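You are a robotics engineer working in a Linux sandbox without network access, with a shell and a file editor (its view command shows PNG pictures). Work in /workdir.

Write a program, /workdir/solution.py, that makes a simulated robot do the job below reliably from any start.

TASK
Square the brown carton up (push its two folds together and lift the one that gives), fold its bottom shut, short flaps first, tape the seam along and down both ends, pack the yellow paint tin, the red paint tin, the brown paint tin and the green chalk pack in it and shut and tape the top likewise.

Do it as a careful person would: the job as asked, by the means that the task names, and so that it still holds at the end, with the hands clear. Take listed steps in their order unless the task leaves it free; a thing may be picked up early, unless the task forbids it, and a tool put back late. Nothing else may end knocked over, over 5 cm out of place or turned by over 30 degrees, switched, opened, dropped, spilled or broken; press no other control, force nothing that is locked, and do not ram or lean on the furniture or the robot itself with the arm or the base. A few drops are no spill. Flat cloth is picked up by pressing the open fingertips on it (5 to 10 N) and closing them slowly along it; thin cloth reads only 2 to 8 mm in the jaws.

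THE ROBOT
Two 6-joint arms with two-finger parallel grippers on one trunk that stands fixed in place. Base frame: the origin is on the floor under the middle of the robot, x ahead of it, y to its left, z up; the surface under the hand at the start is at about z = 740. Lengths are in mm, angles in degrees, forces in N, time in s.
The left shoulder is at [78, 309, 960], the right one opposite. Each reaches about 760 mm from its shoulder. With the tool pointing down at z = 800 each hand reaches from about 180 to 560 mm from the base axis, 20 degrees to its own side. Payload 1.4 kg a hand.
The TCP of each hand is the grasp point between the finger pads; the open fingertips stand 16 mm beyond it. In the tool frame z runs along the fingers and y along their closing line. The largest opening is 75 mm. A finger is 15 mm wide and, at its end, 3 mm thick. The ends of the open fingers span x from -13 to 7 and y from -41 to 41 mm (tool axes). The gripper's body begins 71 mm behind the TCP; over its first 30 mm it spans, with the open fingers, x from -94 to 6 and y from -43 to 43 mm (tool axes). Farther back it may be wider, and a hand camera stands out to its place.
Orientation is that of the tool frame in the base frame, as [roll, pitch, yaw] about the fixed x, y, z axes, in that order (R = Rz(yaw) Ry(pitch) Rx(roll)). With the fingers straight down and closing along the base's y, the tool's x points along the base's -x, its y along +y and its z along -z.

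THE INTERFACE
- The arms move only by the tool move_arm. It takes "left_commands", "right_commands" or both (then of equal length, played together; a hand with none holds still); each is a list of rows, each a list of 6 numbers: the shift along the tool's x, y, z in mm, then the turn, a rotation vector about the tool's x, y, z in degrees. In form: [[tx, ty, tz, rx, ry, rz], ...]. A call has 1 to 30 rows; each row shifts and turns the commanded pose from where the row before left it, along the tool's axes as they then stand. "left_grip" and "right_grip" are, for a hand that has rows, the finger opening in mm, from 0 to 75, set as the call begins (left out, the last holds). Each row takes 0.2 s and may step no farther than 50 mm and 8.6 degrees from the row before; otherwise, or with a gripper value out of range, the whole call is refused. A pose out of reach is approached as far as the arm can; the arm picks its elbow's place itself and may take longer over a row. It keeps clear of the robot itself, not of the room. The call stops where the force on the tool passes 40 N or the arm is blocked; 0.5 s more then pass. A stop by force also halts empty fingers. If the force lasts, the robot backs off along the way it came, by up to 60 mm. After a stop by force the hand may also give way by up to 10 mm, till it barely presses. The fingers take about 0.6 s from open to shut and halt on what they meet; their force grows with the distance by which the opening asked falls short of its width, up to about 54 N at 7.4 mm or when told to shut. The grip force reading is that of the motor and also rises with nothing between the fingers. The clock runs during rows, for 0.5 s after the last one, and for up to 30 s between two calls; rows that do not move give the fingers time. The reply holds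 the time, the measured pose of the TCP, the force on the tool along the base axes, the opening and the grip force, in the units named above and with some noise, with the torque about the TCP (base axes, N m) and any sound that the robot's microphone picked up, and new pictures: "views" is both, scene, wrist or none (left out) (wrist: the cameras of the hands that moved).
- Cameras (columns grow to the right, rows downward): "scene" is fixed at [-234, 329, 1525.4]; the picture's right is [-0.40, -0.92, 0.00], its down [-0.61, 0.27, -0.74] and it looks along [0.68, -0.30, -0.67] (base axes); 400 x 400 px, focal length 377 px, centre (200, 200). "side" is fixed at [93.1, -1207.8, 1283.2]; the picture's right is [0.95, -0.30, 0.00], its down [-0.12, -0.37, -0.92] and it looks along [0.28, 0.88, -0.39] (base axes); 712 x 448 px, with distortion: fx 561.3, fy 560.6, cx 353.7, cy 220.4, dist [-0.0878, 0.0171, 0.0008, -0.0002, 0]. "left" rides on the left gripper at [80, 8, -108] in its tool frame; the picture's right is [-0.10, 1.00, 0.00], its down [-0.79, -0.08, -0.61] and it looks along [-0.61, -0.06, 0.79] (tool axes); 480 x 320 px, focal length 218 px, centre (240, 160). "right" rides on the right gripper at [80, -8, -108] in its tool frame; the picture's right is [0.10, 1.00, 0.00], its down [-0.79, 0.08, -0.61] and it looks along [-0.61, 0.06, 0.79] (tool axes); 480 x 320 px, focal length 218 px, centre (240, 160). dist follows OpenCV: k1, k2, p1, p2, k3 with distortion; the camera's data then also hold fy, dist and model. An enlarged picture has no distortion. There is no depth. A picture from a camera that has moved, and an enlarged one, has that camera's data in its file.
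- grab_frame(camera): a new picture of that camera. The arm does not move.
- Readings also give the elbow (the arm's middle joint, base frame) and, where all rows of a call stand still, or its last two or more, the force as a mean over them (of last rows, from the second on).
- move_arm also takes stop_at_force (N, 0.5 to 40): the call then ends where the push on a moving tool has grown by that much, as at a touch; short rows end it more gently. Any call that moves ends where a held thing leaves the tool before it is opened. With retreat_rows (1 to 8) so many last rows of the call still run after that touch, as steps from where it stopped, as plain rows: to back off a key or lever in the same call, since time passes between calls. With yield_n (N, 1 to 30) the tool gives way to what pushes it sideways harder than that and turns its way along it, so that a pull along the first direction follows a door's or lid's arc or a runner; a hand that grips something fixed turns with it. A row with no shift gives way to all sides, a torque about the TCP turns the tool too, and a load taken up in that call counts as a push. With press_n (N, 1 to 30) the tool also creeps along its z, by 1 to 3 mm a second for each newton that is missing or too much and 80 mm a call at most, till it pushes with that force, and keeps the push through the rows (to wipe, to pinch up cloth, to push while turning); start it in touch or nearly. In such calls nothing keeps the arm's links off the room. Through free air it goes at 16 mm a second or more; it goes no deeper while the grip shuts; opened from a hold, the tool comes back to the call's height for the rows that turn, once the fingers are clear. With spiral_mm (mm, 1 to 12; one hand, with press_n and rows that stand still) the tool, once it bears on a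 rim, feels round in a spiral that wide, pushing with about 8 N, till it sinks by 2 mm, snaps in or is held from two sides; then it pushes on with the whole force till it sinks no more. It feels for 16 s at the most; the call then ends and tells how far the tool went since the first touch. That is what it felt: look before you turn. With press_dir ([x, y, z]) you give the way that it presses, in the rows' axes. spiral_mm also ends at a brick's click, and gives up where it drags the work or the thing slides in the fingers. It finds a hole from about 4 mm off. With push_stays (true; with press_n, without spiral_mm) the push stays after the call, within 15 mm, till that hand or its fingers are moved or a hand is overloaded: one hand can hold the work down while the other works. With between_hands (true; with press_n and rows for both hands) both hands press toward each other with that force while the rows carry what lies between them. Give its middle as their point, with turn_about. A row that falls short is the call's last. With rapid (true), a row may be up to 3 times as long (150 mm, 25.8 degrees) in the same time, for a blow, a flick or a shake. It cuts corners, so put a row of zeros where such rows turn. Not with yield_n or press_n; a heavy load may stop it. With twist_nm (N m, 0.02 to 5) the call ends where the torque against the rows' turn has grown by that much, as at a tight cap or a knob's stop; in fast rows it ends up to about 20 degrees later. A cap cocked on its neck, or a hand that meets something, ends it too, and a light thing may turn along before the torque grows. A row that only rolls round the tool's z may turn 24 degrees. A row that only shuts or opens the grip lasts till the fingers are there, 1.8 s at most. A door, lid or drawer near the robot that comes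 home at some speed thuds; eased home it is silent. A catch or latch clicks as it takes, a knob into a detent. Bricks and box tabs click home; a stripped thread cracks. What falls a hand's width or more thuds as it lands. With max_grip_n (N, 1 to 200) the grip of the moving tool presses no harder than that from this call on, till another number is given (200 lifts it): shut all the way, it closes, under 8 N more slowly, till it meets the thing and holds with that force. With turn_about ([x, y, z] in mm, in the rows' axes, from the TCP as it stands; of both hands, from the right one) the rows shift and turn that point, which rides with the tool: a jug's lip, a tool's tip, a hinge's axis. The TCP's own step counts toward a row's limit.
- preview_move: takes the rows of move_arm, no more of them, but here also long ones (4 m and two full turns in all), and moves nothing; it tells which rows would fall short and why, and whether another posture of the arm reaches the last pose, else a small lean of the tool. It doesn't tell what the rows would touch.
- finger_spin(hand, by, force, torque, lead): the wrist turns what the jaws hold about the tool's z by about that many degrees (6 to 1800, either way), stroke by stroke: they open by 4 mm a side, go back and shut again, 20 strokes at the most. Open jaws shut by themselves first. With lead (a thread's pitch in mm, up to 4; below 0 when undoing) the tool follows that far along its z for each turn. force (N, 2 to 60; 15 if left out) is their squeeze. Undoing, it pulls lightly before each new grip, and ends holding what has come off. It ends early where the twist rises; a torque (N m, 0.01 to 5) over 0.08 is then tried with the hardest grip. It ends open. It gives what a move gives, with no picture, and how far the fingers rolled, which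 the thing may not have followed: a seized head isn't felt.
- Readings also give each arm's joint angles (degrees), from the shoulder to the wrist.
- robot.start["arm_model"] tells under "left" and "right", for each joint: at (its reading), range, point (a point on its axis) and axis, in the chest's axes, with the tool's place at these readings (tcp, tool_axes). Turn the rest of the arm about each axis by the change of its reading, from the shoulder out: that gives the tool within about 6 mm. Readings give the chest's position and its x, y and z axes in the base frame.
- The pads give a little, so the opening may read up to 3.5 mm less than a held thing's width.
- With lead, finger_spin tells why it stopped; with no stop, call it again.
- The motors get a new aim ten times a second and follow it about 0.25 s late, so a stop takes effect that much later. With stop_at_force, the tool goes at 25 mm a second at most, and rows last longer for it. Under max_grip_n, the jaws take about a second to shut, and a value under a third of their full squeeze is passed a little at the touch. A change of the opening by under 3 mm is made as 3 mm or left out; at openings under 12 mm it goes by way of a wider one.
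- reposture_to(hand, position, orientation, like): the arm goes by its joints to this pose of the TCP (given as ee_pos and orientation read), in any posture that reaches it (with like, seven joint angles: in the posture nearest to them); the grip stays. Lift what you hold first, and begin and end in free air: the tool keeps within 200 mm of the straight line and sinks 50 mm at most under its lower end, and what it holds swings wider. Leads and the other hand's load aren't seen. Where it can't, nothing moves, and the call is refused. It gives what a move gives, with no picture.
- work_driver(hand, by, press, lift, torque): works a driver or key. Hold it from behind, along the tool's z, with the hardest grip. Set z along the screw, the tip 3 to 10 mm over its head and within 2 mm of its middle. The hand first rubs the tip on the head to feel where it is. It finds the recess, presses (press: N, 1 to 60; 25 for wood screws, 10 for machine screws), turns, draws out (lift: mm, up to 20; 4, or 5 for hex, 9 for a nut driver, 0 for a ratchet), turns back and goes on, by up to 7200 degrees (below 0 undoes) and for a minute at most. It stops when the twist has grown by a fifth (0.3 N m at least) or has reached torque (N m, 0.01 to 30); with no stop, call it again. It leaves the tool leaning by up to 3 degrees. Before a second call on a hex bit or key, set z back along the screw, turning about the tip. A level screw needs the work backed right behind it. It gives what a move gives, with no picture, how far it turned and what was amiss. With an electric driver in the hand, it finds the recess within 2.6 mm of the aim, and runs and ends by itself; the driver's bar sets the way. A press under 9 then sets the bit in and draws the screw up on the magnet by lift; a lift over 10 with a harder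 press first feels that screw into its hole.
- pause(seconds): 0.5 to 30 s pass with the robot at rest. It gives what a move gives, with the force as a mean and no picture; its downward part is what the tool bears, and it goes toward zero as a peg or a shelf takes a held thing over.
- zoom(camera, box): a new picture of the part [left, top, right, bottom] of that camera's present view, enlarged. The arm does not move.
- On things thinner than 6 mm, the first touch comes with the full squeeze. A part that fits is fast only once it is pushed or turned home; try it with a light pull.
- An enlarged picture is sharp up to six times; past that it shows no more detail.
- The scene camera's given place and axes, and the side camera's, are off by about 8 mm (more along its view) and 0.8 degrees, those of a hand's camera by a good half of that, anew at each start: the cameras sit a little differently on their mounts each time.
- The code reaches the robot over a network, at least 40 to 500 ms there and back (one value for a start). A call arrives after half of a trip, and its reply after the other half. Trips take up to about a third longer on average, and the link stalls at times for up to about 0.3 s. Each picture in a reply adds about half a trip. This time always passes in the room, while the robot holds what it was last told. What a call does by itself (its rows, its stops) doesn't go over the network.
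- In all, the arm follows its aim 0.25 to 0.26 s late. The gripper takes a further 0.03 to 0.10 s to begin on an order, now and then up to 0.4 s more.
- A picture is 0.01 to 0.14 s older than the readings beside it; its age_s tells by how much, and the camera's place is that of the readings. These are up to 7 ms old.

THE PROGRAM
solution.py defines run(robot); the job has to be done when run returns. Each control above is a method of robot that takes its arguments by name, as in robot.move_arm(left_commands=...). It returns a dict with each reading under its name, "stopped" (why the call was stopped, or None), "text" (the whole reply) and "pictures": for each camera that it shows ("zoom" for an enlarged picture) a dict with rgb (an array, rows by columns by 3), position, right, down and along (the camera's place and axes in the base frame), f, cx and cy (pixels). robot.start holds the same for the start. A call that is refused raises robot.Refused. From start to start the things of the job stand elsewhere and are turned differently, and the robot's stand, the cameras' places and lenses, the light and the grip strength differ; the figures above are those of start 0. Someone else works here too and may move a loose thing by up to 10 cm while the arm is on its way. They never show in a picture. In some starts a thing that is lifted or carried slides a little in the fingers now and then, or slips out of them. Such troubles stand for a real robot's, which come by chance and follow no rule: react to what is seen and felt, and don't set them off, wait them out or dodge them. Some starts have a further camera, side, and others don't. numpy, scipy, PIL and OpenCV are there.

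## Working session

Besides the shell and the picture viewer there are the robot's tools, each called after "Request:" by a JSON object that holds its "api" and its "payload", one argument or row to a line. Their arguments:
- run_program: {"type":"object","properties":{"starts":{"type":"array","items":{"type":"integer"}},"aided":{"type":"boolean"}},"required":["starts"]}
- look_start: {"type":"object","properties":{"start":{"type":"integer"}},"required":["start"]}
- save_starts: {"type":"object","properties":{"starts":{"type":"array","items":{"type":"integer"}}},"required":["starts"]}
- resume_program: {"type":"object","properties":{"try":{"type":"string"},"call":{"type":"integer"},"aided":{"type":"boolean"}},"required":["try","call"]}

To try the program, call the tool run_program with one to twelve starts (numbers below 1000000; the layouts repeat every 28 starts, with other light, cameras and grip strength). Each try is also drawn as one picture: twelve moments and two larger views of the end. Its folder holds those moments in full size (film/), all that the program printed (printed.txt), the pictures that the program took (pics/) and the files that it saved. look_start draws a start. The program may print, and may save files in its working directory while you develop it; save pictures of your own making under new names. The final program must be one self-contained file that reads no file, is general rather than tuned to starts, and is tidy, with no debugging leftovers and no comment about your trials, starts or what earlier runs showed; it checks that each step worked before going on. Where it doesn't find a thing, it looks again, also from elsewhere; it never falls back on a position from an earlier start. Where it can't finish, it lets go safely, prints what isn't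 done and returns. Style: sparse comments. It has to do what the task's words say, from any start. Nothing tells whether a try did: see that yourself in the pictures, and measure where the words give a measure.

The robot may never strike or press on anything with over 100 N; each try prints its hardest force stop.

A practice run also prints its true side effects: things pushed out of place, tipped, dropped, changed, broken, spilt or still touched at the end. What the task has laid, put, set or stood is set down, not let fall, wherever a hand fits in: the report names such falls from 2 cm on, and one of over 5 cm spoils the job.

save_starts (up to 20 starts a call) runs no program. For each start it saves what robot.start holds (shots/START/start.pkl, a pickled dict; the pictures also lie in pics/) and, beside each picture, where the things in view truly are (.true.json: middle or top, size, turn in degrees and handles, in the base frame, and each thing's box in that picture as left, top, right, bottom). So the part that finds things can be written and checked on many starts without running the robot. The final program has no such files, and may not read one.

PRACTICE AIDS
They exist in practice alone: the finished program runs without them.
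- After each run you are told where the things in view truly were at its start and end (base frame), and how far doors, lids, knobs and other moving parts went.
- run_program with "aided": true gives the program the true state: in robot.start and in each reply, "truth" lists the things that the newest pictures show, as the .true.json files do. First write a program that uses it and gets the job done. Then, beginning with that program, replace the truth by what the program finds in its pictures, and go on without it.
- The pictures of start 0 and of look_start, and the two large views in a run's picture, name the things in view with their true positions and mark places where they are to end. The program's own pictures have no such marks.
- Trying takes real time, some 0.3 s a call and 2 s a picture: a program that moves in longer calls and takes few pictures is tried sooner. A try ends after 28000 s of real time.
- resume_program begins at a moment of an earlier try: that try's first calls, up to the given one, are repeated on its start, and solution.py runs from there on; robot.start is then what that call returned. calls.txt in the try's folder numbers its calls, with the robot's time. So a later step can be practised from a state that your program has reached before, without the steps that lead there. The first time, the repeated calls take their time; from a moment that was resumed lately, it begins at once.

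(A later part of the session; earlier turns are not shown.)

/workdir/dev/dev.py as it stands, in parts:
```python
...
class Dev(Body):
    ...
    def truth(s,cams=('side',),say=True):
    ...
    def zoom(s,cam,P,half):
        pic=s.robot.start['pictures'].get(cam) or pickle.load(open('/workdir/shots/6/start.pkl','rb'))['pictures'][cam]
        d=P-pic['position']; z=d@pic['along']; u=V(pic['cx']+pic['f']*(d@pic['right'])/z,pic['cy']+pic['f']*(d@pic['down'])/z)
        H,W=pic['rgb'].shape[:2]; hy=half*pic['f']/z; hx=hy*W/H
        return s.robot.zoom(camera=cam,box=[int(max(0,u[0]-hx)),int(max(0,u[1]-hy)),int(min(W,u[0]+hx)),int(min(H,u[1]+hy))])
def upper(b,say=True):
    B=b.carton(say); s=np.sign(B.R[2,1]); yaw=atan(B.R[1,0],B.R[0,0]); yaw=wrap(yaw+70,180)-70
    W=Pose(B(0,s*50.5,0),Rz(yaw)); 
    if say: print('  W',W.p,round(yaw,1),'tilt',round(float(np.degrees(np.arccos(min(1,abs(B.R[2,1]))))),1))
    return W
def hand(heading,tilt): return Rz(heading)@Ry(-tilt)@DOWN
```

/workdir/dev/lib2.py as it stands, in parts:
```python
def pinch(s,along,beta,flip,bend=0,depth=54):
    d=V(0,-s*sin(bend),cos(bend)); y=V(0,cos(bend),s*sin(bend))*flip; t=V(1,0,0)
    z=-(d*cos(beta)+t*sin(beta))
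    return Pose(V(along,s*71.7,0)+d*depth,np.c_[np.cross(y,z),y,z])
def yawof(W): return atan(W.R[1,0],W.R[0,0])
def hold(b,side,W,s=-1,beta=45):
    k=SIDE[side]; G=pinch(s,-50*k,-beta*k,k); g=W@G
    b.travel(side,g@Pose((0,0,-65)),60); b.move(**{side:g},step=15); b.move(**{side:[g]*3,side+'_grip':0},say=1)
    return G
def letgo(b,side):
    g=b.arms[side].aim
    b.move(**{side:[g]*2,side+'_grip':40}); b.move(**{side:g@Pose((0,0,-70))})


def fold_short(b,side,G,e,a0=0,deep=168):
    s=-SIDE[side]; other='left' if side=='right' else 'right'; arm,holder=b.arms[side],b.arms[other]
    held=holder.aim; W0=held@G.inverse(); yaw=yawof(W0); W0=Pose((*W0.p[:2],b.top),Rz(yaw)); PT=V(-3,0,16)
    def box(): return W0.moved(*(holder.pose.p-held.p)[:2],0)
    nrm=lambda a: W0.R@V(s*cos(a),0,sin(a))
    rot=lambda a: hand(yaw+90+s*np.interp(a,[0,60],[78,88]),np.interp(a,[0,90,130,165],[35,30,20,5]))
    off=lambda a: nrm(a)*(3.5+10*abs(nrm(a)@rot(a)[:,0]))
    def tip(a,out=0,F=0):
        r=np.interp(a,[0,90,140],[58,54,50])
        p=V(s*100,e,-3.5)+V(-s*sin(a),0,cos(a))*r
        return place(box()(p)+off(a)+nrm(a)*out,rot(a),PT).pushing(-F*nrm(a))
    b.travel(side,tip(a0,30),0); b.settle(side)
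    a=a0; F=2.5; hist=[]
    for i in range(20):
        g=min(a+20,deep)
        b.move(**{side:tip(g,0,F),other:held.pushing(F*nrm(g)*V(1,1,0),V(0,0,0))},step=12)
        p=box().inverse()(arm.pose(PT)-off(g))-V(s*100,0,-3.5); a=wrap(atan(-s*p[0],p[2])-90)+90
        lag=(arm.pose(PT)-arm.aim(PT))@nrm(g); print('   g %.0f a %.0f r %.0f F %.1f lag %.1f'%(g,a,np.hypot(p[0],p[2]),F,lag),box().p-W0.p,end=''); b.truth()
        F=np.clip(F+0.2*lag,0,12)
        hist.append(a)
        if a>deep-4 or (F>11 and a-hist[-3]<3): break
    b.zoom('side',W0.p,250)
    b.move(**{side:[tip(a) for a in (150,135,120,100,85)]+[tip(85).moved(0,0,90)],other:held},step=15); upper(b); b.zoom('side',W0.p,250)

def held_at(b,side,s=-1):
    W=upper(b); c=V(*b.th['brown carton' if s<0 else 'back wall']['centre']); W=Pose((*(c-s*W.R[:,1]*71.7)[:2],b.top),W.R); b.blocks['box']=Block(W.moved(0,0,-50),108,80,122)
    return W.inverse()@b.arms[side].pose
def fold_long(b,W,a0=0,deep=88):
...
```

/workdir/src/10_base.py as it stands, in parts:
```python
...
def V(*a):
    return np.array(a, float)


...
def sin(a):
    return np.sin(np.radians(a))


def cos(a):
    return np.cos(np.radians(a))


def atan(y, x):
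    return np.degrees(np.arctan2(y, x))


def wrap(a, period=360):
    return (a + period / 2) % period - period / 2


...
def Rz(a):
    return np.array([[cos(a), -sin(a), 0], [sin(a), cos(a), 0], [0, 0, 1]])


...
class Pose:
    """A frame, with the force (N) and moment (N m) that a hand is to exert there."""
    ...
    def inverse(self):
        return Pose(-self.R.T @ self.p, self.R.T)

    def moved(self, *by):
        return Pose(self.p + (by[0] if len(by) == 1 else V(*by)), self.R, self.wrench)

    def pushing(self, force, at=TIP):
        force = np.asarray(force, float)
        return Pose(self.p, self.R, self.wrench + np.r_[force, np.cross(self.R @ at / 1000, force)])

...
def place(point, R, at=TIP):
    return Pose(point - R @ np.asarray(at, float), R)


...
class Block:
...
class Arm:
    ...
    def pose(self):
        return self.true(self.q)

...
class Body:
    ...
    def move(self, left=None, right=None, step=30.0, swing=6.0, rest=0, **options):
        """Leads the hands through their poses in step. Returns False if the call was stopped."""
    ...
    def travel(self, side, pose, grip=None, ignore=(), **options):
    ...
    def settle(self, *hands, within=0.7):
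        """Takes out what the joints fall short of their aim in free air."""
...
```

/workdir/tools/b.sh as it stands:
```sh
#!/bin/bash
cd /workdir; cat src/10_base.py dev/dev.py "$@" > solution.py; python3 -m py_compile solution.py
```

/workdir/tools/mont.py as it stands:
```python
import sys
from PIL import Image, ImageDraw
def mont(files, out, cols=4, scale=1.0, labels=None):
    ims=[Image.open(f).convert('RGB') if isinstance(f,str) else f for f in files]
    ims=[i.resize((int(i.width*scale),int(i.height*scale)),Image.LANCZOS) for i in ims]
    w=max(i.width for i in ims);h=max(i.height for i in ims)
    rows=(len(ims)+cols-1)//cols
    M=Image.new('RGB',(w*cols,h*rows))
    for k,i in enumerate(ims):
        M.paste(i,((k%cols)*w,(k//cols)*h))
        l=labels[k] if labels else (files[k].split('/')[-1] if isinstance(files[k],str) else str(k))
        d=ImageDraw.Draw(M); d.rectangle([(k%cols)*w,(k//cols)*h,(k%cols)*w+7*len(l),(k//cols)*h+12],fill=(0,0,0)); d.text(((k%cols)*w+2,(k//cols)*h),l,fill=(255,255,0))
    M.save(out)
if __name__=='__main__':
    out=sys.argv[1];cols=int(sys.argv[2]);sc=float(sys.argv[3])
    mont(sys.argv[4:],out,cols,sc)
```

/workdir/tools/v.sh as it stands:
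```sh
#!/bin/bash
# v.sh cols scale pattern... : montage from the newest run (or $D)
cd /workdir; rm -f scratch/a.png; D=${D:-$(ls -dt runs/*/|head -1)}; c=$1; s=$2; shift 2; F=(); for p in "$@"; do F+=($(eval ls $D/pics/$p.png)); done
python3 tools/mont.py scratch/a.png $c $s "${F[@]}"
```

Request:
{"api": "resume_program", "payload": {
  "try": "043_start6",
  "call": 269,
  "aided": true
}}

```text
start 6: the program ran to its end; ended at 234 s after 58 calls; force stops 0; side effects: carton back bottom is still touched; picture: runs/044_start6/film.png
truly, at the start (base frame, mm): brown carton middle [420.0, -60.0, 742.0], turned -90.0 degrees; yellow paint tin middle [457.0, 199.0, 759.0], turned 2.0 degrees; brown carton inside top [375.0, -60.0, 813.0], turned -90.0 degrees; red paint tin middle [604.0, 130.0, 759.0], turned -175.0 degrees; brown paint tin middle [474.0, 302.0, 759.0], turned -159.0 degrees; green chalk pack middle [342.0, 296.0, 753.0], turned -70.0 degrees; brown carton left bottom flap middle [338.0, -30.0, 748.0], turned to 0.0 degrees (shut 90.0, open 0.0); brown carton front bottom flap middle [334.0, -60.0, 742.0], turned to 0.0 degrees (shut 90.0, open 0.0); brown carton left wall middle [420.0, -30.0, 748.0], turned to 2.0 degrees (shut 90.0, open 0.0); brown carton back bottom flap middle [334.0, -200.0, 751.0], turned to 0.0 degrees (shut 90.0, open 0.0); brown carton right bottom flap middle [338.0, -230.0, 744.0], turned to -0.0 degrees (shut 90.0, open 0.0); brown carton back wall middle [420.0, -200.0, 751.0], turned to 178.0 degrees (shut 90.0, open 0.0); brown carton left top flap middle [502.0, -30.0, 748.0], turned to 0.0 degrees (shut 90.0, open 0.0); brown carton front top flap middle [506.0, -60.0, 742.0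], turned to 0.0 degrees (shut 90.0, open 0.0); brown carton right wall middle [420.0, -230.0, 744.0], turned to 2.0 degrees (shut 90.0, open 0.0); brown carton back top flap middle [506.0, -200.0, 751.0], turned to 0.0 degrees (shut 90.0, open 0.0)
truly, at the end (base frame, mm): brown carton middle [365.0, -5.0, 883.0], turned -76.0 degrees; yellow paint tin middle [457.0, 199.0, 759.0], turned 2.0 degrees; brown carton inside top [429.0, 11.0, 935.0], turned -76.0 degrees; red paint tin middle [604.0, 130.0, 759.0], turned -175.0 degrees; brown paint tin middle [474.0, 302.0, 759.0], turned -159.0 degrees; green chalk pack middle [342.0, 296.0, 753.0], turned -70.0 degrees; brown carton back bottom flap middle [490.0, 23.0, 983.0], turned to 9.5 degrees (shut 90.0, open 0.0); brown carton front bottom flap middle [359.0, -7.0, 969.0], turned to 5.6 degrees (shut 90.0, open 0.0); brown carton right bottom flap middle [445.0, -56.0, 944.0], turned to 77.4 degrees (shut 90.0, open 0.0); brown carton left bottom flap middle [412.0, 74.0, 944.0], turned to 81.2 degrees (shut 90.0, open 0.0); brown carton back wall middle [504.0, 28.0, 899.0], turned to 90.9 degrees (shut 90.0, open 0.0); brown carton right wall middle [459.0, -87.0, 889.0], turned to 89.1 degrees (shut 90.0, open 0.0); brown carton left wall middle [410.0, 110.0, 893.0], turned to 89.1 degrees (shut 90.0, open 0.0); brown carton back top flap middle [511.0, 31.0, 813.0], turned to 1.4 degrees (shut 90.0, open 0.0); brown carton front top flap middle [373.0, -1.0, 798.0], turned to -0.7 degrees (shut 90.0, open 0.0); brown carton right top flap middle [467.0, -84.0, 807.0], turned to -0.0 degrees (shut 90.0, open 0.0)
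truly, parts that move: brown carton left bottom flap turns from 90 (shut) to 0 (open) degrees: 0 at the start, 0 to 81.2 on the way, 81.2 at the end; brown carton front bottom flap turns from 90 (shut) to 0 (open) degrees: 0 at the start, 0 to 13 on the way, 5.6 at the end; brown carton left wall turns from 90 (shut) to 0 (open) degrees: 2 at the start, 2 to 92.7 on the way, 89.1 at the end; brown carton back bottom flap turns from 90 (shut) to 0 (open) degrees: 0 at the start, -1.5 to 17.4 on the way, 9.5 at the end; brown carton right bottom flap turns from 90 (shut) to 0 (open) degrees: -0 at the start, -0 to 140.1 on the way, 77.4 at the end; brown carton back wall turns from 90 (shut) to 0 (open) degrees: 178 at the start, 87.3 to 178 on the way, 90.9 at the end; brown carton left top flap turns from 90 (shut) to 0 (open) degrees: 0 at the start, 0 to 0 on the way, -0 at the end; brown carton front top flap turns from 90 (shut) to 0 (open) degrees: 0 at the start, -0.7 to 1.4 on the way, -0.7 at the end
  T 271 brown[352, 6, 862]y-90t89 lb=81 rb=72 th=87
  W [424.1   3.2 913. ] -89.7 tilt 0.5
   g 85 a 89 r 49 F 2.5 lag -3.4 [0.9 2.9 0. ]  T 279 brown[354, 8, 862]y-89t89 lb=81 rb=81 th=87
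   g 109 a 110 r 48 F 1.8 lag -0.5 [1.9 4.7 0. ]  T 281 brown[355, 9, 862]y-89t90 lb=81 rb=101 th=87
   g 130 a 128 r 47 F 1.7 lag 2.5 [2.2 5.9 0. ]  T 283 brown[355, 9, 862]y-89t90 lb=81 rb=117 th=88
   g 148 a 143 r 48 F 2.2 lag 4.0 [2.1 6.3 0. ]  T 285 brown[355, 3, 862]y-89t90 lb=81 rb=129 th=90
   g 160 a 161 r 47 F 3.0 lag -0.3 [2.3 6.4 0. ]  T 287 brown[355, -4, 862]y-88t90 lb=81 rb=140 th=93
  T 291 brown[356, -4, 862]y-88t90 lb=81 rb=77 th=92
  W [427.5   0.3 912. ] -88.6 tilt 0.3
  T 296 brown[356, -4, 861]y-88t90 lb=81 rb=77 th=92
  W [428.    1.  911.5] -88.3 tilt 0.0
   g 12 F 0.0 [6.3 5.2] [5.6 6.1]  T 305 brown[347, -3, 861]y-84t90 fb=4 kb=4 lb=81 rb=77 th=88
   g 18 F 1.2 [11.7 10.4] [5.9 6.4]  T 307 brown[347, -4, 861]y-84t90 fb=8 kb=8 lb=81 rb=77 th=89
   g 23 F 2.4 [16.3 14.8] [6.4 7. ]  T 309 brown[347, -4, 861]y-84t90 fb=10 kb=12 lb=81 rb=77 th=90
   g 28 F 3.8 [21. 18.] [6.2 7.8]  T 312 brown[348, -5, 861]y-84t90 fb=12 kb=15 lb=81 rb=78 th=90
   g 32 F 5.2 [22.4 18.8] [ 8.7 10. ]  T 314 brown[348, -5, 861]y-84t90 fb=12 kb=16 lb=81 rb=78 th=90
   g 33 F 7.0 [24.8 19.7] [7.3 9.8]  T 316 brown[348, -5, 861]y-84t90 fb=12 kb=17 lb=81 rb=78 th=90
   g 34 F 8.7 [25.6 21.4] [8.  9.1]  T 319 brown[348, -5, 861]y-84t90 fb=13 kb=17 lb=81 rb=78 th=90
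   g 35 F 10.4 [26.3 22.2] [8.5 9.2]  T 321 brown[348, -5, 861]y-84t90 fb=13 kb=17 lb=81 rb=78 th=90
  T 326 brown[363, -5, 885]y-76t85 fb=6 kb=10 lb=81 rb=77 th=89
  W [428.3   8.9 942.3] -76.1 tilt 5.3
```

```bash
cd /workdir; tools/v.sh 4 0.6 '*zoom'
```

```text
(no output)
```

View /workdir/scratch/a.png

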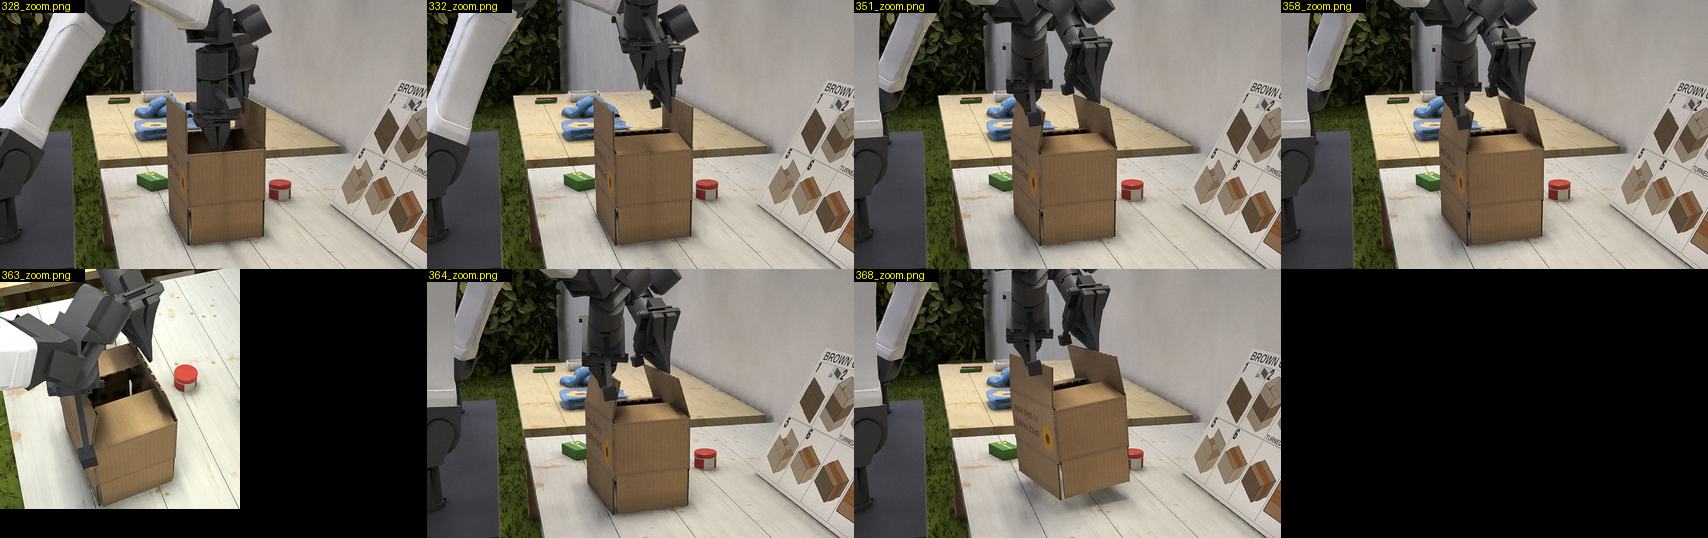

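```bash
cd /workdir; sed -i 's/if a>deep-4 or (F>11 and a-hist\[-3\]<3): break/if a>deep-4 or (a>150 and F>6 and a-hist[-2]<3) or (F>11 and a-hist[-3]<3): break/' dev/lib2.py
cat > dev/g3.py <<'EOF'
def run(robot):
    b=Dev(robot,('043_start6',269))
    G=held_at(b,'left',1); b.left.aim=b.left.pose
    fold_short(b,'right',G,0,65,205)
    letgo(b,'left'); W=upper(b); b.blocks['box']=Block(W.moved(0,0,-50),108,80,122)
    fold_long(b,W)
EOF
tools/b.sh dev/lib2.py dev/g3.py
```

```text
(no output)
```

Request:
{"api": "resume_program", "payload": {
  "try": "043_start6",
  "call": 269,
  "aided": true
}}

```text
start 6: the program ran to its end; ended at 242 s after 71 calls; force stops 0; side effects: none; picture: runs/045_start6/film.png
truly, at the start (base frame, mm): brown carton middle [420.0, -60.0, 742.0], turned -90.0 degrees; yellow paint tin middle [457.0, 199.0, 759.0], turned 2.0 degrees; brown carton inside top [375.0, -60.0, 813.0], turned -90.0 degrees; red paint tin middle [604.0, 130.0, 759.0], turned -175.0 degrees; brown paint tin middle [474.0, 302.0, 759.0], turned -159.0 degrees; green chalk pack middle [342.0, 296.0, 753.0], turned -70.0 degrees; brown carton left bottom flap middle [338.0, -30.0, 748.0], turned to 0.0 degrees (shut 90.0, open 0.0); brown carton front bottom flap middle [334.0, -60.0, 742.0], turned to 0.0 degrees (shut 90.0, open 0.0); brown carton left wall middle [420.0, -30.0, 748.0], turned to 2.0 degrees (shut 90.0, open 0.0); brown carton back bottom flap middle [334.0, -200.0, 751.0], turned to 0.0 degrees (shut 90.0, open 0.0); brown carton right bottom flap middle [338.0, -230.0, 744.0], turned to -0.0 degrees (shut 90.0, open 0.0); brown carton back wall middle [420.0, -200.0, 751.0], turned to 178.0 degrees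 (shut 90.0, open 0.0); brown carton left top flap middle [502.0, -30.0, 748.0], turned to 0.0 degrees (shut 90.0, open 0.0); brown carton front top flap middle [506.0, -60.0, 742.0], turned to 0.0 degrees (shut 90.0, open 0.0); brown carton right wall middle [420.0, -230.0, 744.0], turned to 2.0 degrees (shut 90.0, open 0.0); brown carton back top flap middle [506.0, -200.0, 751.0], turned to 0.0 degrees (shut 90.0, open 0.0)
truly, at the end (base frame, mm): brown carton middle [348.0, -8.0, 861.0], turned -78.0 degrees; brown carton inside top [418.0, 7.0, 906.0], turned -78.0 degrees; red paint tin middle [604.0, 130.0, 759.0], turned -175.0 degrees; brown paint tin middle [474.0, 302.0, 759.0], turned -159.0 degrees; green chalk pack middle [342.0, 296.0, 753.0], turned -70.0 degrees; brown carton back bottom flap middle [481.0, 15.0, 947.0], turned to 14.3 degrees (shut 90.0, open 0.0); brown carton front bottom flap middle [351.0, -7.0, 948.0], turned to 4.0 degrees (shut 90.0, open 0.0); brown carton left bottom flap middle [404.0, 69.0, 914.0], turned to 81.4 degrees (shut 90.0, open 0.0); brown carton right bottom flap middle [434.0, -60.0, 903.0], turned to 98.0 degrees (shut 90.0, open 0.0); brown carton back wall middle [490.0, 17.0, 861.0], turned to 92.3 degrees (shut 90.0, open 0.0); brown carton left wall middle [398.0, 104.0, 861.0], turned to 87.7 degrees (shut 90.0, open 0.0); brown carton right wall middle [440.0, -95.0, 861.0], turned to 87.7 degrees (shut 90.0, open 0.0); brown carton back top flap middle [490.0, 17.0, 775.0], turned to 0.6 degrees (shut 90.0, open 0.0); brown carton front top flap middle [349.0, -8.0, 775.0], turned to 0.5 degrees (shut 90.0, open 0.0); brown carton left top flap middle [398.0, 104.0, 779.0], turned to -0.0 degrees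 (shut 90.0, open 0.0); brown carton right top flap middle [440.0, -95.0, 779.0], turned to -0.0 degrees (shut 90.0, open 0.0)
truly, parts that move: brown carton left bottom flap turns from 90 (shut) to 0 (open) degrees: 0 at the start, 0 to 82.6 on the way, 81.4 at the end; brown carton front bottom flap turns from 90 (shut) to 0 (open) degrees: 0 at the start, 0 to 16 on the way, 4 at the end; brown carton left wall turns from 90 (shut) to 0 (open) degrees: 2 at the start, 2 to 92.8 on the way, 87.7 at the end; brown carton back bottom flap turns from 90 (shut) to 0 (open) degrees: 0 at the start, -1.8 to 30.8 on the way, 14.3 at the end; brown carton right bottom flap turns from 90 (shut) to 0 (open) degrees: -0 at the start, -0 to 171.6 on the way, 98 at the end; brown carton back wall turns from 90 (shut) to 0 (open) degrees: 178 at the start, 87.2 to 178 on the way, 92.3 at the end; brown carton left top flap turns from 90 (shut) to 0 (open) degrees: 0 at the start, 0 to 0 on the way, -0 at the end; brown carton front top flap turns from 90 (shut) to 0 (open) degrees: 0 at the start, -2.1 to 1.2 on the way, 0.5 at the end
  T 271 brown[352, 6, 862]y-90t89 lb=81 rb=72 th=87
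  W [424.1   3.2 913. ] -89.7 tilt 0.5
   g 85 a 89 r 50 F 2.5 lag -3.6 [1.  2.9 0. ]  T 279 brown[354, 8, 862]y-89t89 lb=81 rb=81 th=87
   g 109 a 110 r 48 F 1.8 lag -0.4 [2.  4.5 0. ]  T 281 brown[355, 9, 862]y-89t90 lb=81 rb=100 th=87
   g 130 a 128 r 47 F 1.7 lag 2.5 [2.4 5.7 0. ]  T 283 brown[355, 9, 862]y-89t90 lb=81 rb=116 th=88
   g 148 a 144 r 47 F 2.2 lag 4.1 [2.3 6.4 0. ]  T 285 brown[355, 3, 862]y-89t90 lb=81 rb=129 th=90
   g 164 a 163 r 45 F 3.0 lag 0.9 [2.4 6.6 0. ]  T 287 brown[355, -4, 862]y-88t90 lb=81 rb=142 th=93
   g 183 a 187 r 52 F 3.2 lag -3.5 [2.8 6.8 0. ]  T 289 brown[356, -5, 862]y-88t90 lb=81 rb=167 th=93
   g 205 a 193 r 45 F 2.5 lag 6.8 [3.6 4.  0. ]  T 291 brown[359, -10, 862]y-88t89 lb=81 rb=172 th=93
   g 205 a 195 r 45 F 3.9 lag 7.8 [3.8 4.1 0. ]  T 293 brown[359, -11, 862]y-88t89 lb=81 rb=171 th=93
   g 205 a 198 r 45 F 5.4 lag 6.1 [4.4 4.4 0. ]  T 295 brown[359, -12, 863]y-87t88 lb=81 rb=171 th=93
  T 299 brown[355, -5, 862]y-89t89 lb=81 rb=98 th=92
  W [425.9  -0.8 914. ] -88.9 tilt 1.2
  T 304 brown[355, -4, 861]y-89t90 lb=81 rb=98 th=91
  W [427.5  -1.  911.5] -88.6 tilt 0.0
   g 12 F 0.0 [4.9 6.5] [7.1 5.3]  T 313 brown[348, -3, 861]y-85t90 fb=3 kb=4 lb=81 rb=98 th=88
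   g 18 F 1.2 [11.6 10.9] [6.  6.2]  T 315 brown[348, -3, 861]y-85t90 fb=6 kb=9 lb=81 rb=98 th=88
   g 23 F 2.5 [16.2 15.8] [6.9 6.8]  T 317 brown[349, -4, 861]y-85t90 fb=10 kb=13 lb=81 rb=98 th=88
   g 28 F 3.8 [22.6 18.6] [5.3 8.2]  T 320 brown[349, -4, 861]y-85t90 fb=11 kb=18 lb=81 rb=98 th=89
   g 33 F 5.2 [31.2 22.1] [1.3 8.5]  T 322 brown[351, -4, 861]y-85t90 fb=12 kb=25 lb=81 rb=98 th=89
   g 39 F 6.2 [32.7 25.3] [ 5.6 10.1]  T 324 brown[352, -4, 861]y-85t90 fb=13 kb=27 kt=3 lb=81 rb=98 th=89
   g 41 F 7.7 [35.1 27.2] [5.5 9.8]  T 327 brown[352, -4, 861]y-85t90 fb=14 kb=28 kt=3 lb=82 rb=98 th=89
   g 43 F 9.3 [36.5 30.1] [6.2 8.6]  T 329 brown[352, -4, 861]y-85t90 fb=15 kb=29 kt=4 lb=82 rb=98 th=89
   g 45 F 10.7 [37.8 34.2] [6.8 6.8]  T 331 brown[353, -4, 861]y-85t90 fb=16 kb=31 kt=4 lb=82 rb=98 th=89
STOP stopped in row 1 (left hand): the arm was blocked; the commanded pose is now the measured one
   g 48 F 12.1 [14.5 13. ] [0. 0.]  T 334 brown[356, -4, 861]y-84t90 fb=9 kb=22 kt=3 lb=83 rb=98 th=88
  T 339 brown[348, -8, 861]y-78t90 fb=4 kb=14 lb=81 rb=98 th=88
  W [419.    4.5 911.5] -78.1 tilt 0.0
```

```bash
cd /workdir; tools/v.sh 4 0.6 '*zoom'
```

```text
(no output)
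```

View /workdir/scratch/a.png

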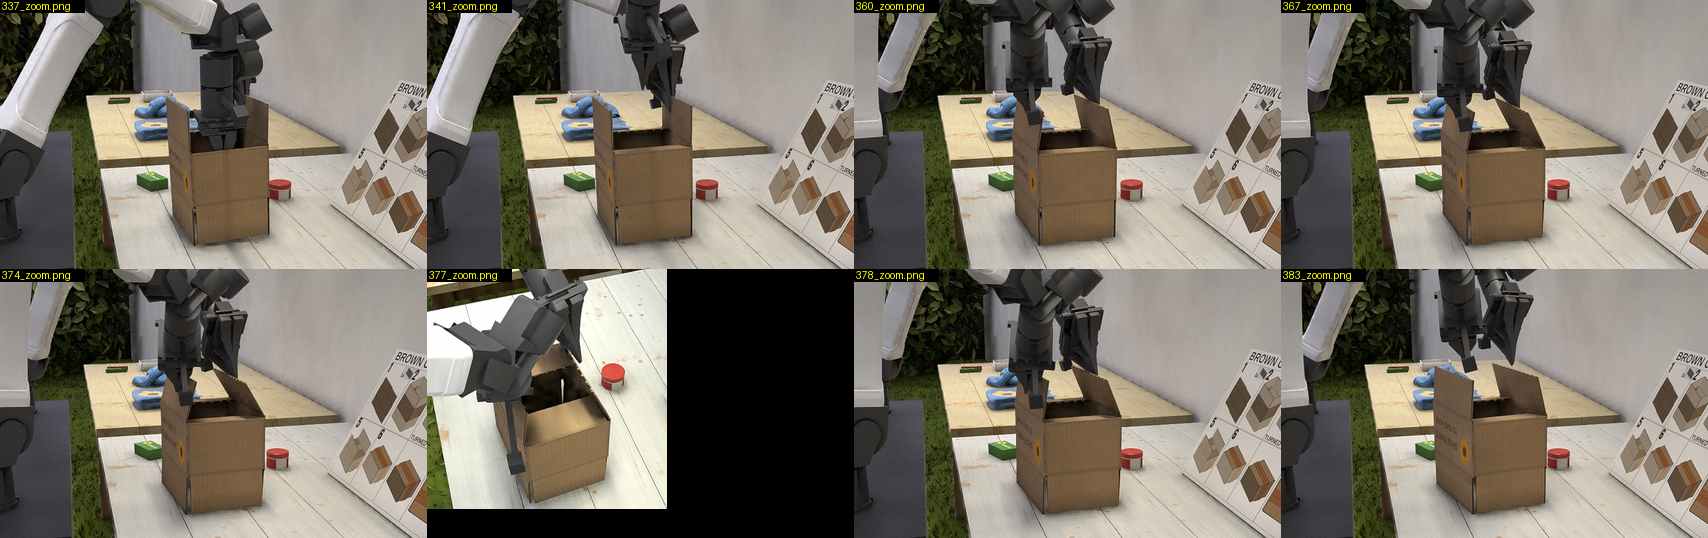

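```bash
cd /workdir; cat >> dev/lib2.py <<'EOF'
def block(b,W): b.blocks['box']=Block(W.moved(0,0,-50),108,80,122)
EOF
cat > dev/g3.py <<'EOF'
def run(robot):
    b=Dev(robot,('045_start6',304))
    W=upper(b); block(b,W)
    b.travel('left',Pose((330,250,1000),hand(-40,30)))
    hold(b,'right',W); G=held_at(b,'right')
    fold_short(b,'left',G,0,75,185)
    letgo(b,'right'); W=upper(b); block(b,W)
    fold_long(b,W)
EOF
tools/b.sh dev/lib2.py dev/g3.py
```

```text
(no output)
```

Request:
{"api": "resume_program", "payload": {
  "try": "045_start6",
  "call": 304,
  "aided": true
}}

```text
start 6: the program ran to its end; ended at 269 s after 69 calls; force stops 0; side effects: none; picture: runs/046_start6/film.png
truly, at the start (base frame, mm): brown carton middle [420.0, -60.0, 742.0], turned -90.0 degrees; yellow paint tin middle [457.0, 199.0, 759.0], turned 2.0 degrees; brown carton inside top [375.0, -60.0, 813.0], turned -90.0 degrees; red paint tin middle [604.0, 130.0, 759.0], turned -175.0 degrees; brown paint tin middle [474.0, 302.0, 759.0], turned -159.0 degrees; green chalk pack middle [342.0, 296.0, 753.0], turned -70.0 degrees; brown carton left bottom flap middle [338.0, -30.0, 748.0], turned to 0.0 degrees (shut 90.0, open 0.0); brown carton front bottom flap middle [334.0, -60.0, 742.0], turned to 0.0 degrees (shut 90.0, open 0.0); brown carton left wall middle [420.0, -30.0, 748.0], turned to 2.0 degrees (shut 90.0, open 0.0); brown carton back bottom flap middle [334.0, -200.0, 751.0], turned to 0.0 degrees (shut 90.0, open 0.0); brown carton right bottom flap middle [338.0, -230.0, 744.0], turned to -0.0 degrees (shut 90.0, open 0.0); brown carton back wall middle [420.0, -200.0, 751.0], turned to 178.0 degrees (shut 90.0, open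 0.0); brown carton left top flap middle [502.0, -30.0, 748.0], turned to 0.0 degrees (shut 90.0, open 0.0); brown carton front top flap middle [506.0, -60.0, 742.0], turned to 0.0 degrees (shut 90.0, open 0.0); brown carton right wall middle [420.0, -230.0, 744.0], turned to 2.0 degrees (shut 90.0, open 0.0); brown carton back top flap middle [506.0, -200.0, 751.0], turned to 0.0 degrees (shut 90.0, open 0.0)
truly, at the end (base frame, mm): brown carton middle [390.0, -14.0, 861.0], turned -76.0 degrees; brown carton inside top [460.0, 3.0, 906.0], turned -76.0 degrees; red paint tin middle [604.0, 130.0, 759.0], turned -175.0 degrees; brown paint tin middle [474.0, 302.0, 759.0], turned -159.0 degrees; green chalk pack middle [342.0, 296.0, 753.0], turned -70.0 degrees; brown carton front bottom flap middle [393.0, -13.0, 948.0], turned to 5.1 degrees (shut 90.0, open 0.0); brown carton back bottom flap middle [511.0, 10.0, 942.0], turned to 33.9 degrees (shut 90.0, open 0.0); brown carton left bottom flap middle [443.0, 64.0, 905.0], turned to 94.5 degrees (shut 90.0, open 0.0); brown carton right bottom flap middle [478.0, -64.0, 903.0], turned to 98.2 degrees (shut 90.0, open 0.0); brown carton back wall middle [531.0, 15.0, 861.0], turned to 92.8 degrees (shut 90.0, open 0.0); brown carton left wall middle [436.0, 99.0, 861.0], turned to 87.2 degrees (shut 90.0, open 0.0); brown carton right wall middle [485.0, -99.0, 861.0], turned to 87.2 degrees (shut 90.0, open 0.0); brown carton front top flap middle [389.0, -14.0, 775.0], turned to -1.4 degrees (shut 90.0, open 0.0); brown carton back top flap middle [530.0, 14.0, 775.0], turned to 1.5 degrees (shut 90.0, open 0.0); brown carton left top flap middle [436.0, 99.0, 779.0], turned to -0.0 degrees (shut 90.0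, open 0.0); brown carton right top flap middle [485.0, -99.0, 779.0], turned to -0.0 degrees (shut 90.0, open 0.0)
truly, parts that move: brown carton left bottom flap turns from 90 (shut) to 0 (open) degrees: 0 at the start, 0 to 157.4 on the way, 94.5 at the end; brown carton front bottom flap turns from 90 (shut) to 0 (open) degrees: 0 at the start, -0.9 to 17.4 on the way, 5.1 at the end; brown carton left wall turns from 90 (shut) to 0 (open) degrees: 2 at the start, 2 to 92.8 on the way, 87.2 at the end; brown carton back bottom flap turns from 90 (shut) to 0 (open) degrees: 0 at the start, -1.8 to 73.9 on the way, 33.9 at the end; brown carton right bottom flap turns from 90 (shut) to 0 (open) degrees: -0 at the start, -0 to 171.6 on the way, 98.2 at the end; brown carton back wall turns from 90 (shut) to 0 (open) degrees: 178 at the start, 87.2 to 178 on the way, 92.8 at the end; brown carton left top flap turns from 90 (shut) to 0 (open) degrees: 0 at the start, 0 to 0 on the way, -0 at the end; brown carton front top flap turns from 90 (shut) to 0 (open) degrees: 0 at the start, -1.8 to 1.2 on the way, -1.4 at the end
  T 306 brown[355, -4, 861]y-89t90 lb=81 rb=98 th=91
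  W [427.5  -1.  911.5] -88.6 tilt 0.0
  310 r p [355.2 -50.7 963.9] err [-1.9  2.1 -1.6] rot [0.  0.1 0.1] F [ 1.7 -0.6  2.6] w 2.5
  T 312 brown[349, -4, 861]y-89t90 lb=81 rb=98 th=87
  W [420.6  -6.  912.5] -88.9 tilt 0.4
   g 95 a 100 r 51 F 2.5 lag -4.7 [-1.5  2.   0. ]  T 320 brown[349, -4, 861]y-89t90 lb=96 rb=98 th=87
   g 120 a 122 r 49 F 1.6 lag -1.6 [-1.6  2.   0. ]  T 322 brown[349, -4, 861]y-89t90 lb=114 rb=98 th=87
   g 142 a 138 r 47 F 1.2 lag 3.7 [-0.7  1.2  0. ]  T 324 brown[349, -4, 861]y-89t90 lb=126 rb=98 th=87
   g 158 a 159 r 46 F 2.0 lag 0.5 [-0.3  0.4  0. ]  T 326 brown[349, -4, 861]y-89t90 lb=140 rb=98 th=90
   g 179 a 179 r 44 F 2.1 lag -0.4 [-0.4  0.5  0. ]  T 328 brown[349, -4, 861]y-89t90 lb=153 rb=98 th=93
   g 185 a 183 r 46 F 2.0 lag 1.1 [-0.8  1.1  0. ]  T 330 brown[349, -4, 861]y-89t90 lb=157 rb=98 th=93
  T 334 brown[349, -3, 861]y-89t90 lb=88 rb=98 th=89
  W [420.5  -2.5 911.5] -88.6 tilt 0.0
  T 339 brown[349, -3, 861]y-89t90 lb=88 rb=98 th=89
  W [420.5  -2.5 911.5] -88.6 tilt 0.0
   g 12 F 0.0 [6.  6.2] [6.2 5.5]  T 348 brown[341, -4, 861]y-86t90 fb=3 kb=4 lb=88 rb=98 th=87
   g 18 F 1.2 [11.5 11.7] [6.8 5.9]  T 350 brown[341, -4, 861]y-86t90 fb=7 kb=8 lb=88 rb=98 th=87
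   g 24 F 2.4 [16.4 16.2] [7.3 6.5]  T 352 brown[342, -4, 861]y-86t90 fb=10 kb=12 lb=88 rb=98 th=87
   g 28 F 3.8 [20.6 21.5] [7.7 5.9]  T 355 brown[344, -3, 861]y-86t90 fb=12 kb=17 lb=88 rb=98 th=87
   g 33 F 5.2 [30.3 23.8] [2.8 7.7]  T 357 brown[344, -4, 861]y-86t90 fb=14 kb=25 kt=3 lb=88 rb=98 th=87
   g 39 F 6.2 [33.7 28.7] [5.2 8.3]  T 359 brown[345, -4, 861]y-86t90 fb=16 kb=28 kt=4 lb=88 rb=98 th=87
   g 43 F 7.6 [43.9 34.1] [-0.6  6.2]  T 362 brown[347, -4, 861]y-86t90 fb=17 kb=39 kt=5 lb=88 rb=98 th=88
   g 51 F 8.1 [67.4 54.8] [-15.7  -2.3]  T 364 brown[365, -8, 861]y-82t90 fb=10 kb=74 kt=6 lb=88 rb=98 th=87
   g 73 F 6.3 [104.7  84.2] [-39.2  -9.4]  T 366 brown[390, -14, 861]y-76t90 fb=6 kb=34 lb=97 rb=98 th=87
  T 372 brown[390, -14, 861]y-76t90 fb=5 kb=34 lb=94 rb=98 th=87
  W [460.5   0.  911.5] -76.1 tilt 0.0
```

```bash
cd /workdir; tools/v.sh 4 0.6 '*zoom'
```

```text
(no output)
```

View /workdir/scratch/a.png

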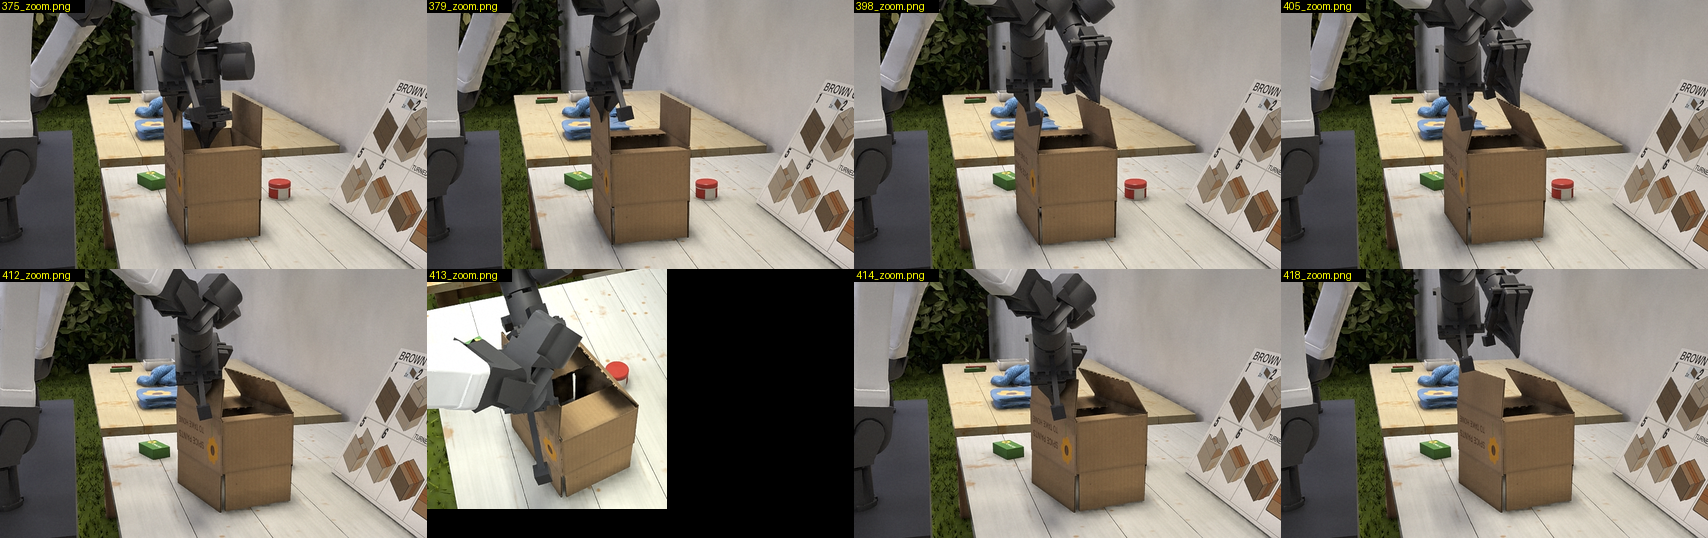

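```bash
cd /workdir; cat >> dev/lib2.py <<'EOF'
PT=V(-3,0,16)
def hinge(W,name):
    yaw,d,z={'front':(0,70,0),'right':(90,100,-3.5),'back':(180,70,0),'left':(270,100,-3.5)}[name]
    return W@Pose((0,0,z),Rz(yaw))@Pose((0,-d,0))
def push_flap(b,side,H,e,rot,a0,deep,F=2.5,hold=None,r=(58,54,50)):
    arm=b.arms[side]; holder=b.arms.get(hold); held=holder.aim if hold else None; p0=holder.pose.p if hold else None
    now=lambda: H.moved(*(holder.pose.p-p0)[:2],0) if hold else H
    nrm=lambda a: H.R@V(0,-cos(a),sin(a))
    off=lambda a: nrm(a)*(3.5+10*abs(nrm(a)@rot(a)[:,0])+3*abs(nrm(a)@rot(a)[:,1]))
    def tip(a,out=0,F=0):
        rr=np.interp(a,[0,90,140],r)
        return place(now()(e,rr*sin(a),rr*cos(a))+off(a)+nrm(a)*out,rot(a),PT).pushing(-F*nrm(a))
    b.travel(side,tip(a0,30),0,ignore=('box',) if a0>20 else ()); b.settle(side)
    a=a0; hist=[]
    for i in range(20):
        g=min(a+20,deep)
        b.move(**{side:tip(g,0,F)},**({hold:held.pushing(F*nrm(g)*V(1,1,0),V(0,0,0))} if hold else {}),step=12)
        p=now().inverse()(arm.pose(PT)-off(g)); a=wrap(atan(p[1],p[2])-90)+90
        lag=(arm.pose(PT)-arm.aim(PT))@nrm(g); print('   g %.0f a %.0f r %.0f F %.1f lag %.1f'%(g,a,np.hypot(p[1],p[2]),F,lag),now().p-H.p,end=''); b.truth()
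        F=np.clip(F+0.2*lag,0,12); hist.append(a)
        if a>deep-4 or (F>9 and i>2 and a-hist[-2]<3): break
    return tip
EOF
cat > dev/g3.py <<'EOF'
def run(robot):
    b=Dev(robot,('046_start6',339))
    W=upper(b); block(b,W); yaw=yawof(W)
    G=lambda a: W@pinch(1,-76,-62,1,a)
    b.travel('left',G(0)@Pose((0,0,-50))if 0 else G(0).moved(0,0,45),60); b.move(left=G(0),step=15); b.move(left=[G(0)]*3,left_grip=0,say=1,tr=1)
    b.move(left=[G(a) for a in (15,30,45)],step=10,swing=4,say=1); upper(b); b.zoom('side',W.p,250)
    b.blocks['box']=Block(W.moved(0,0,-50),100,74,122)
    tip=push_flap(b,'right',hinge(W,'front'),25,lambda a: hand(yaw+135,38),0,92,4,'left',(58,52,50)); b.zoom('side',W.p,250)
    b.move(left=G(65),step=10,swing=4,say=1); upper(b); b.zoom('side',W.p,250)
    b.move(left=G(38),step=10,swing=4)
    b.move(left=[b.left.aim]*2,left_grip=14); b.move(left=b.left.aim@Pose((0,0,-50)),tr=1)
    tl=push_flap(b,'left',hinge(W,'back'),40,lambda a: hand(yaw+25,45),35,92,3,None,(55,50,50)); b.zoom('side',W.p,250)
    b.move([tl(70),tl(50),tl(45,20),tl(45,20).moved(0,0,50)],[tip(70),tip(50),tip(45,20),tip(45,20).moved(0,0,50)],step=15); W=upper(b);  b.zoom('side',W.p,250)
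EOF
tools/b.sh dev/lib2.py dev/g3.py
```

```text
(no output)
```

Request:
{"api": "resume_program", "payload": {
  "try": "046_start6",
  "call": 339,
  "aided": true
}}

```text
start 6: the program ran to its end; ended at 288 s after 49 calls; force stops 0; side effects: none; picture: runs/047_start6/film.png
truly, at the start (base frame, mm): brown carton middle [420.0, -60.0, 742.0], turned -90.0 degrees; yellow paint tin middle [457.0, 199.0, 759.0], turned 2.0 degrees; brown carton inside top [375.0, -60.0, 813.0], turned -90.0 degrees; red paint tin middle [604.0, 130.0, 759.0], turned -175.0 degrees; brown paint tin middle [474.0, 302.0, 759.0], turned -159.0 degrees; green chalk pack middle [342.0, 296.0, 753.0], turned -70.0 degrees; brown carton left bottom flap middle [338.0, -30.0, 748.0], turned to 0.0 degrees (shut 90.0, open 0.0); brown carton front bottom flap middle [334.0, -60.0, 742.0], turned to 0.0 degrees (shut 90.0, open 0.0); brown carton left wall middle [420.0, -30.0, 748.0], turned to 2.0 degrees (shut 90.0, open 0.0); brown carton back bottom flap middle [334.0, -200.0, 751.0], turned to 0.0 degrees (shut 90.0, open 0.0); brown carton right bottom flap middle [338.0, -230.0, 744.0], turned to -0.0 degrees (shut 90.0, open 0.0); brown carton back wall middle [420.0, -200.0, 751.0], turned to 178.0 degrees (shut 90.0, open 0.0); brown carton left top flap middle [502.0, -30.0, 748.0], turned to 0.0 degrees (shut 90.0, open 0.0); brown carton front top flap middle [506.0, -60.0, 742.0], turned to 0.0 degrees (shut 90.0, open 0.0); brown carton right wall middle [420.0, -230.0, 744.0], turned to 2.0 degrees (shut 90.0, open 0.0); brown carton back top flap middle [506.0, -200.0, 751.0], turned to 0.0 degrees (shut 90.0, open 0.0)
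truly, at the end (base frame, mm): brown carton middle [396.0, 3.0, 858.0], turned -65.0 degrees; brown carton inside top [460.0, 32.0, 904.0], turned -65.0 degrees; red paint tin middle [604.0, 130.0, 759.0], turned -175.0 degrees; brown paint tin middle [474.0, 302.0, 759.0], turned -159.0 degrees; green chalk pack middle [342.0, 296.0, 753.0], turned -70.0 degrees; brown carton back bottom flap middle [512.0, 52.0, 944.0], turned to 25.3 degrees (shut 90.0, open 0.0); brown carton front bottom flap middle [397.0, 3.0, 944.0], turned to 4.8 degrees (shut 90.0, open 0.0); brown carton left bottom flap middle [432.0, 90.0, 908.0], turned to 87.3 degrees (shut 90.0, open 0.0); brown carton right bottom flap middle [490.0, -29.0, 902.0], turned to 97.9 degrees (shut 90.0, open 0.0); brown carton back wall middle [528.0, 59.0, 861.0], turned to 91.8 degrees (shut 90.0, open 0.0); brown carton left wall middle [420.0, 124.0, 860.0], turned to 88.2 degrees (shut 90.0, open 0.0); brown carton right wall middle [505.0, -62.0, 860.0], turned to 88.2 degrees (shut 90.0, open 0.0); brown carton back top flap middle [530.0, 60.0, 775.0], turned to 1.0 degrees (shut 90.0, open 0.0); brown carton front top flap middle [386.0, -2.0, 774.0], turned to -20.9 degrees (shut 90.0, open 0.0); brown carton left top flap middle [421.0, 125.0, 777.0], turned to -0.6 degrees (shut 90.0, open 0.0); brown carton right top flap middle [506.0, -61.0, 777.0], turned to -0.0 degrees (shut 90.0, open 0.0)
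truly, parts that move: brown carton left bottom flap turns from 90 (shut) to 0 (open) degrees: 0 at the start, 0 to 157.4 on the way, 87.3 at the end; brown carton front bottom flap turns from 90 (shut) to 0 (open) degrees: 0 at the start, -0.9 to 16.6 on the way, 4.8 at the end; brown carton left wall turns from 90 (shut) to 0 (open) degrees: 2 at the start, 2 to 92.6 on the way, 88.2 at the end; brown carton back bottom flap turns from 90 (shut) to 0 (open) degrees: 0 at the start, -1.2 to 49.5 on the way, 25.3 at the end; brown carton right bottom flap turns from 90 (shut) to 0 (open) degrees: -0 at the start, -0 to 98.3 on the way, 97.9 at the end; brown carton back wall turns from 90 (shut) to 0 (open) degrees: 178 at the start, 87.4 to 178 on the way, 91.8 at the end; brown carton left top flap turns from 90 (shut) to 0 (open) degrees: 0 at the start, -0.7 to 0 on the way, -0.6 at the end; brown carton front top flap turns from 90 (shut) to 0 (open) degrees: 0 at the start, -47.5 to 0.8 on the way, -20.9 at the end
  T 341 brown[349, -3, 861]y-89t90 lb=88 rb=98 th=89
  W [420.5  -2.5 911.5] -88.6 tilt 0.0
  344 l p [487.   73.  967.6] err [-3.3 -2.2  2.1] rot [-0.1  0.1 -0.3] F [-1.   0.8  1.7] w 2.5
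  T 345 brown[345, 1, 861]y-89t90 lb=88 rb=98 th=88
  346 l p [449.4  71.7 952.8] err [-2.8 -2.6  3.1] rot [-0.5  0.7 -0.2] F [4.5 0.  1.4] w 2.5
  T 348 brown[345, 1, 862]y-89t90 kb=44 lb=88 rb=98 th=87
  W [416.5  -0.8 912. ] -89.2 tilt 0.3
   g 20 a 23 r 57 F 4.0 lag -2.8 [-0.6  0.7  0. ]  T 356 brown[347, 2, 862]y-88t90 fb=13 kb=45 lb=88 rb=98 th=87
   g 43 a 28 r 38 F 3.4 lag 6.2 [4.7 6.  0. ]  T 358 brown[355, 3, 862]y-86t90 fb=13 kb=46 lb=88 rb=98 th=87
   g 48 a 38 r 28 F 4.7 lag 3.4 [6.8 7.8 0. ]  T 360 brown[359, 4, 862]y-85t90 fb=13 kb=46 lb=88 rb=98 th=87
   g 58 a 53 r 21 F 5.4 lag 1.1 [ 8.4 10.5  0. ]  T 362 brown[361, 5, 862]y-85t90 fb=14 kb=46 lb=88 rb=98 th=87
   g 73 a 94 r 15 F 5.6 lag -6.3 [11.3 12.7  0. ]  T 364 brown[366, 6, 862]y-84t90 fb=16 ft=-3 kb=46 lb=88 rb=98 th=87
  366 l p [462.2  87.6 965.2] err [20.8 13.6 30.9] rot [-3.4 -3.2  5.8] F [ 3.  1. 10.] w 2.5
  T 368 brown[405, 5, 855]y-81t72 fb=17 ft=-47 kb=50 lb=88 rb=98 th=87
  W [457.   12.8 924.6] -81.3 tilt 17.9
  T 373 brown[391, -1, 858]y-64t89 fb=6 ft=-21 kb=26 lb=88 rb=98 th=90
   g 55 a 80 r 66 F 3.0 lag -27.8 [0. 0. 0.]  T 381 brown[396, 3, 858]y-65t89 fb=5 ft=-21 kb=25 lb=87 rb=98 th=88
   g 92 a 92 r 53 F 0.0 lag -0.4 [0. 0. 0.]  T 383 brown[396, 3, 858]y-65t89 fb=5 ft=-21 kb=25 lb=87 rb=98 th=88
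  T 387 brown[396, 3, 858]y-65t89 fb=5 ft=-21 kb=25 lb=87 rb=98 th=88
  W [461.5  30.6 910.5] -65.4 tilt 1.2
```

```bash
cd /workdir; tools/v.sh 3 0.7 '*zoom'
```

```text
(no output)
```

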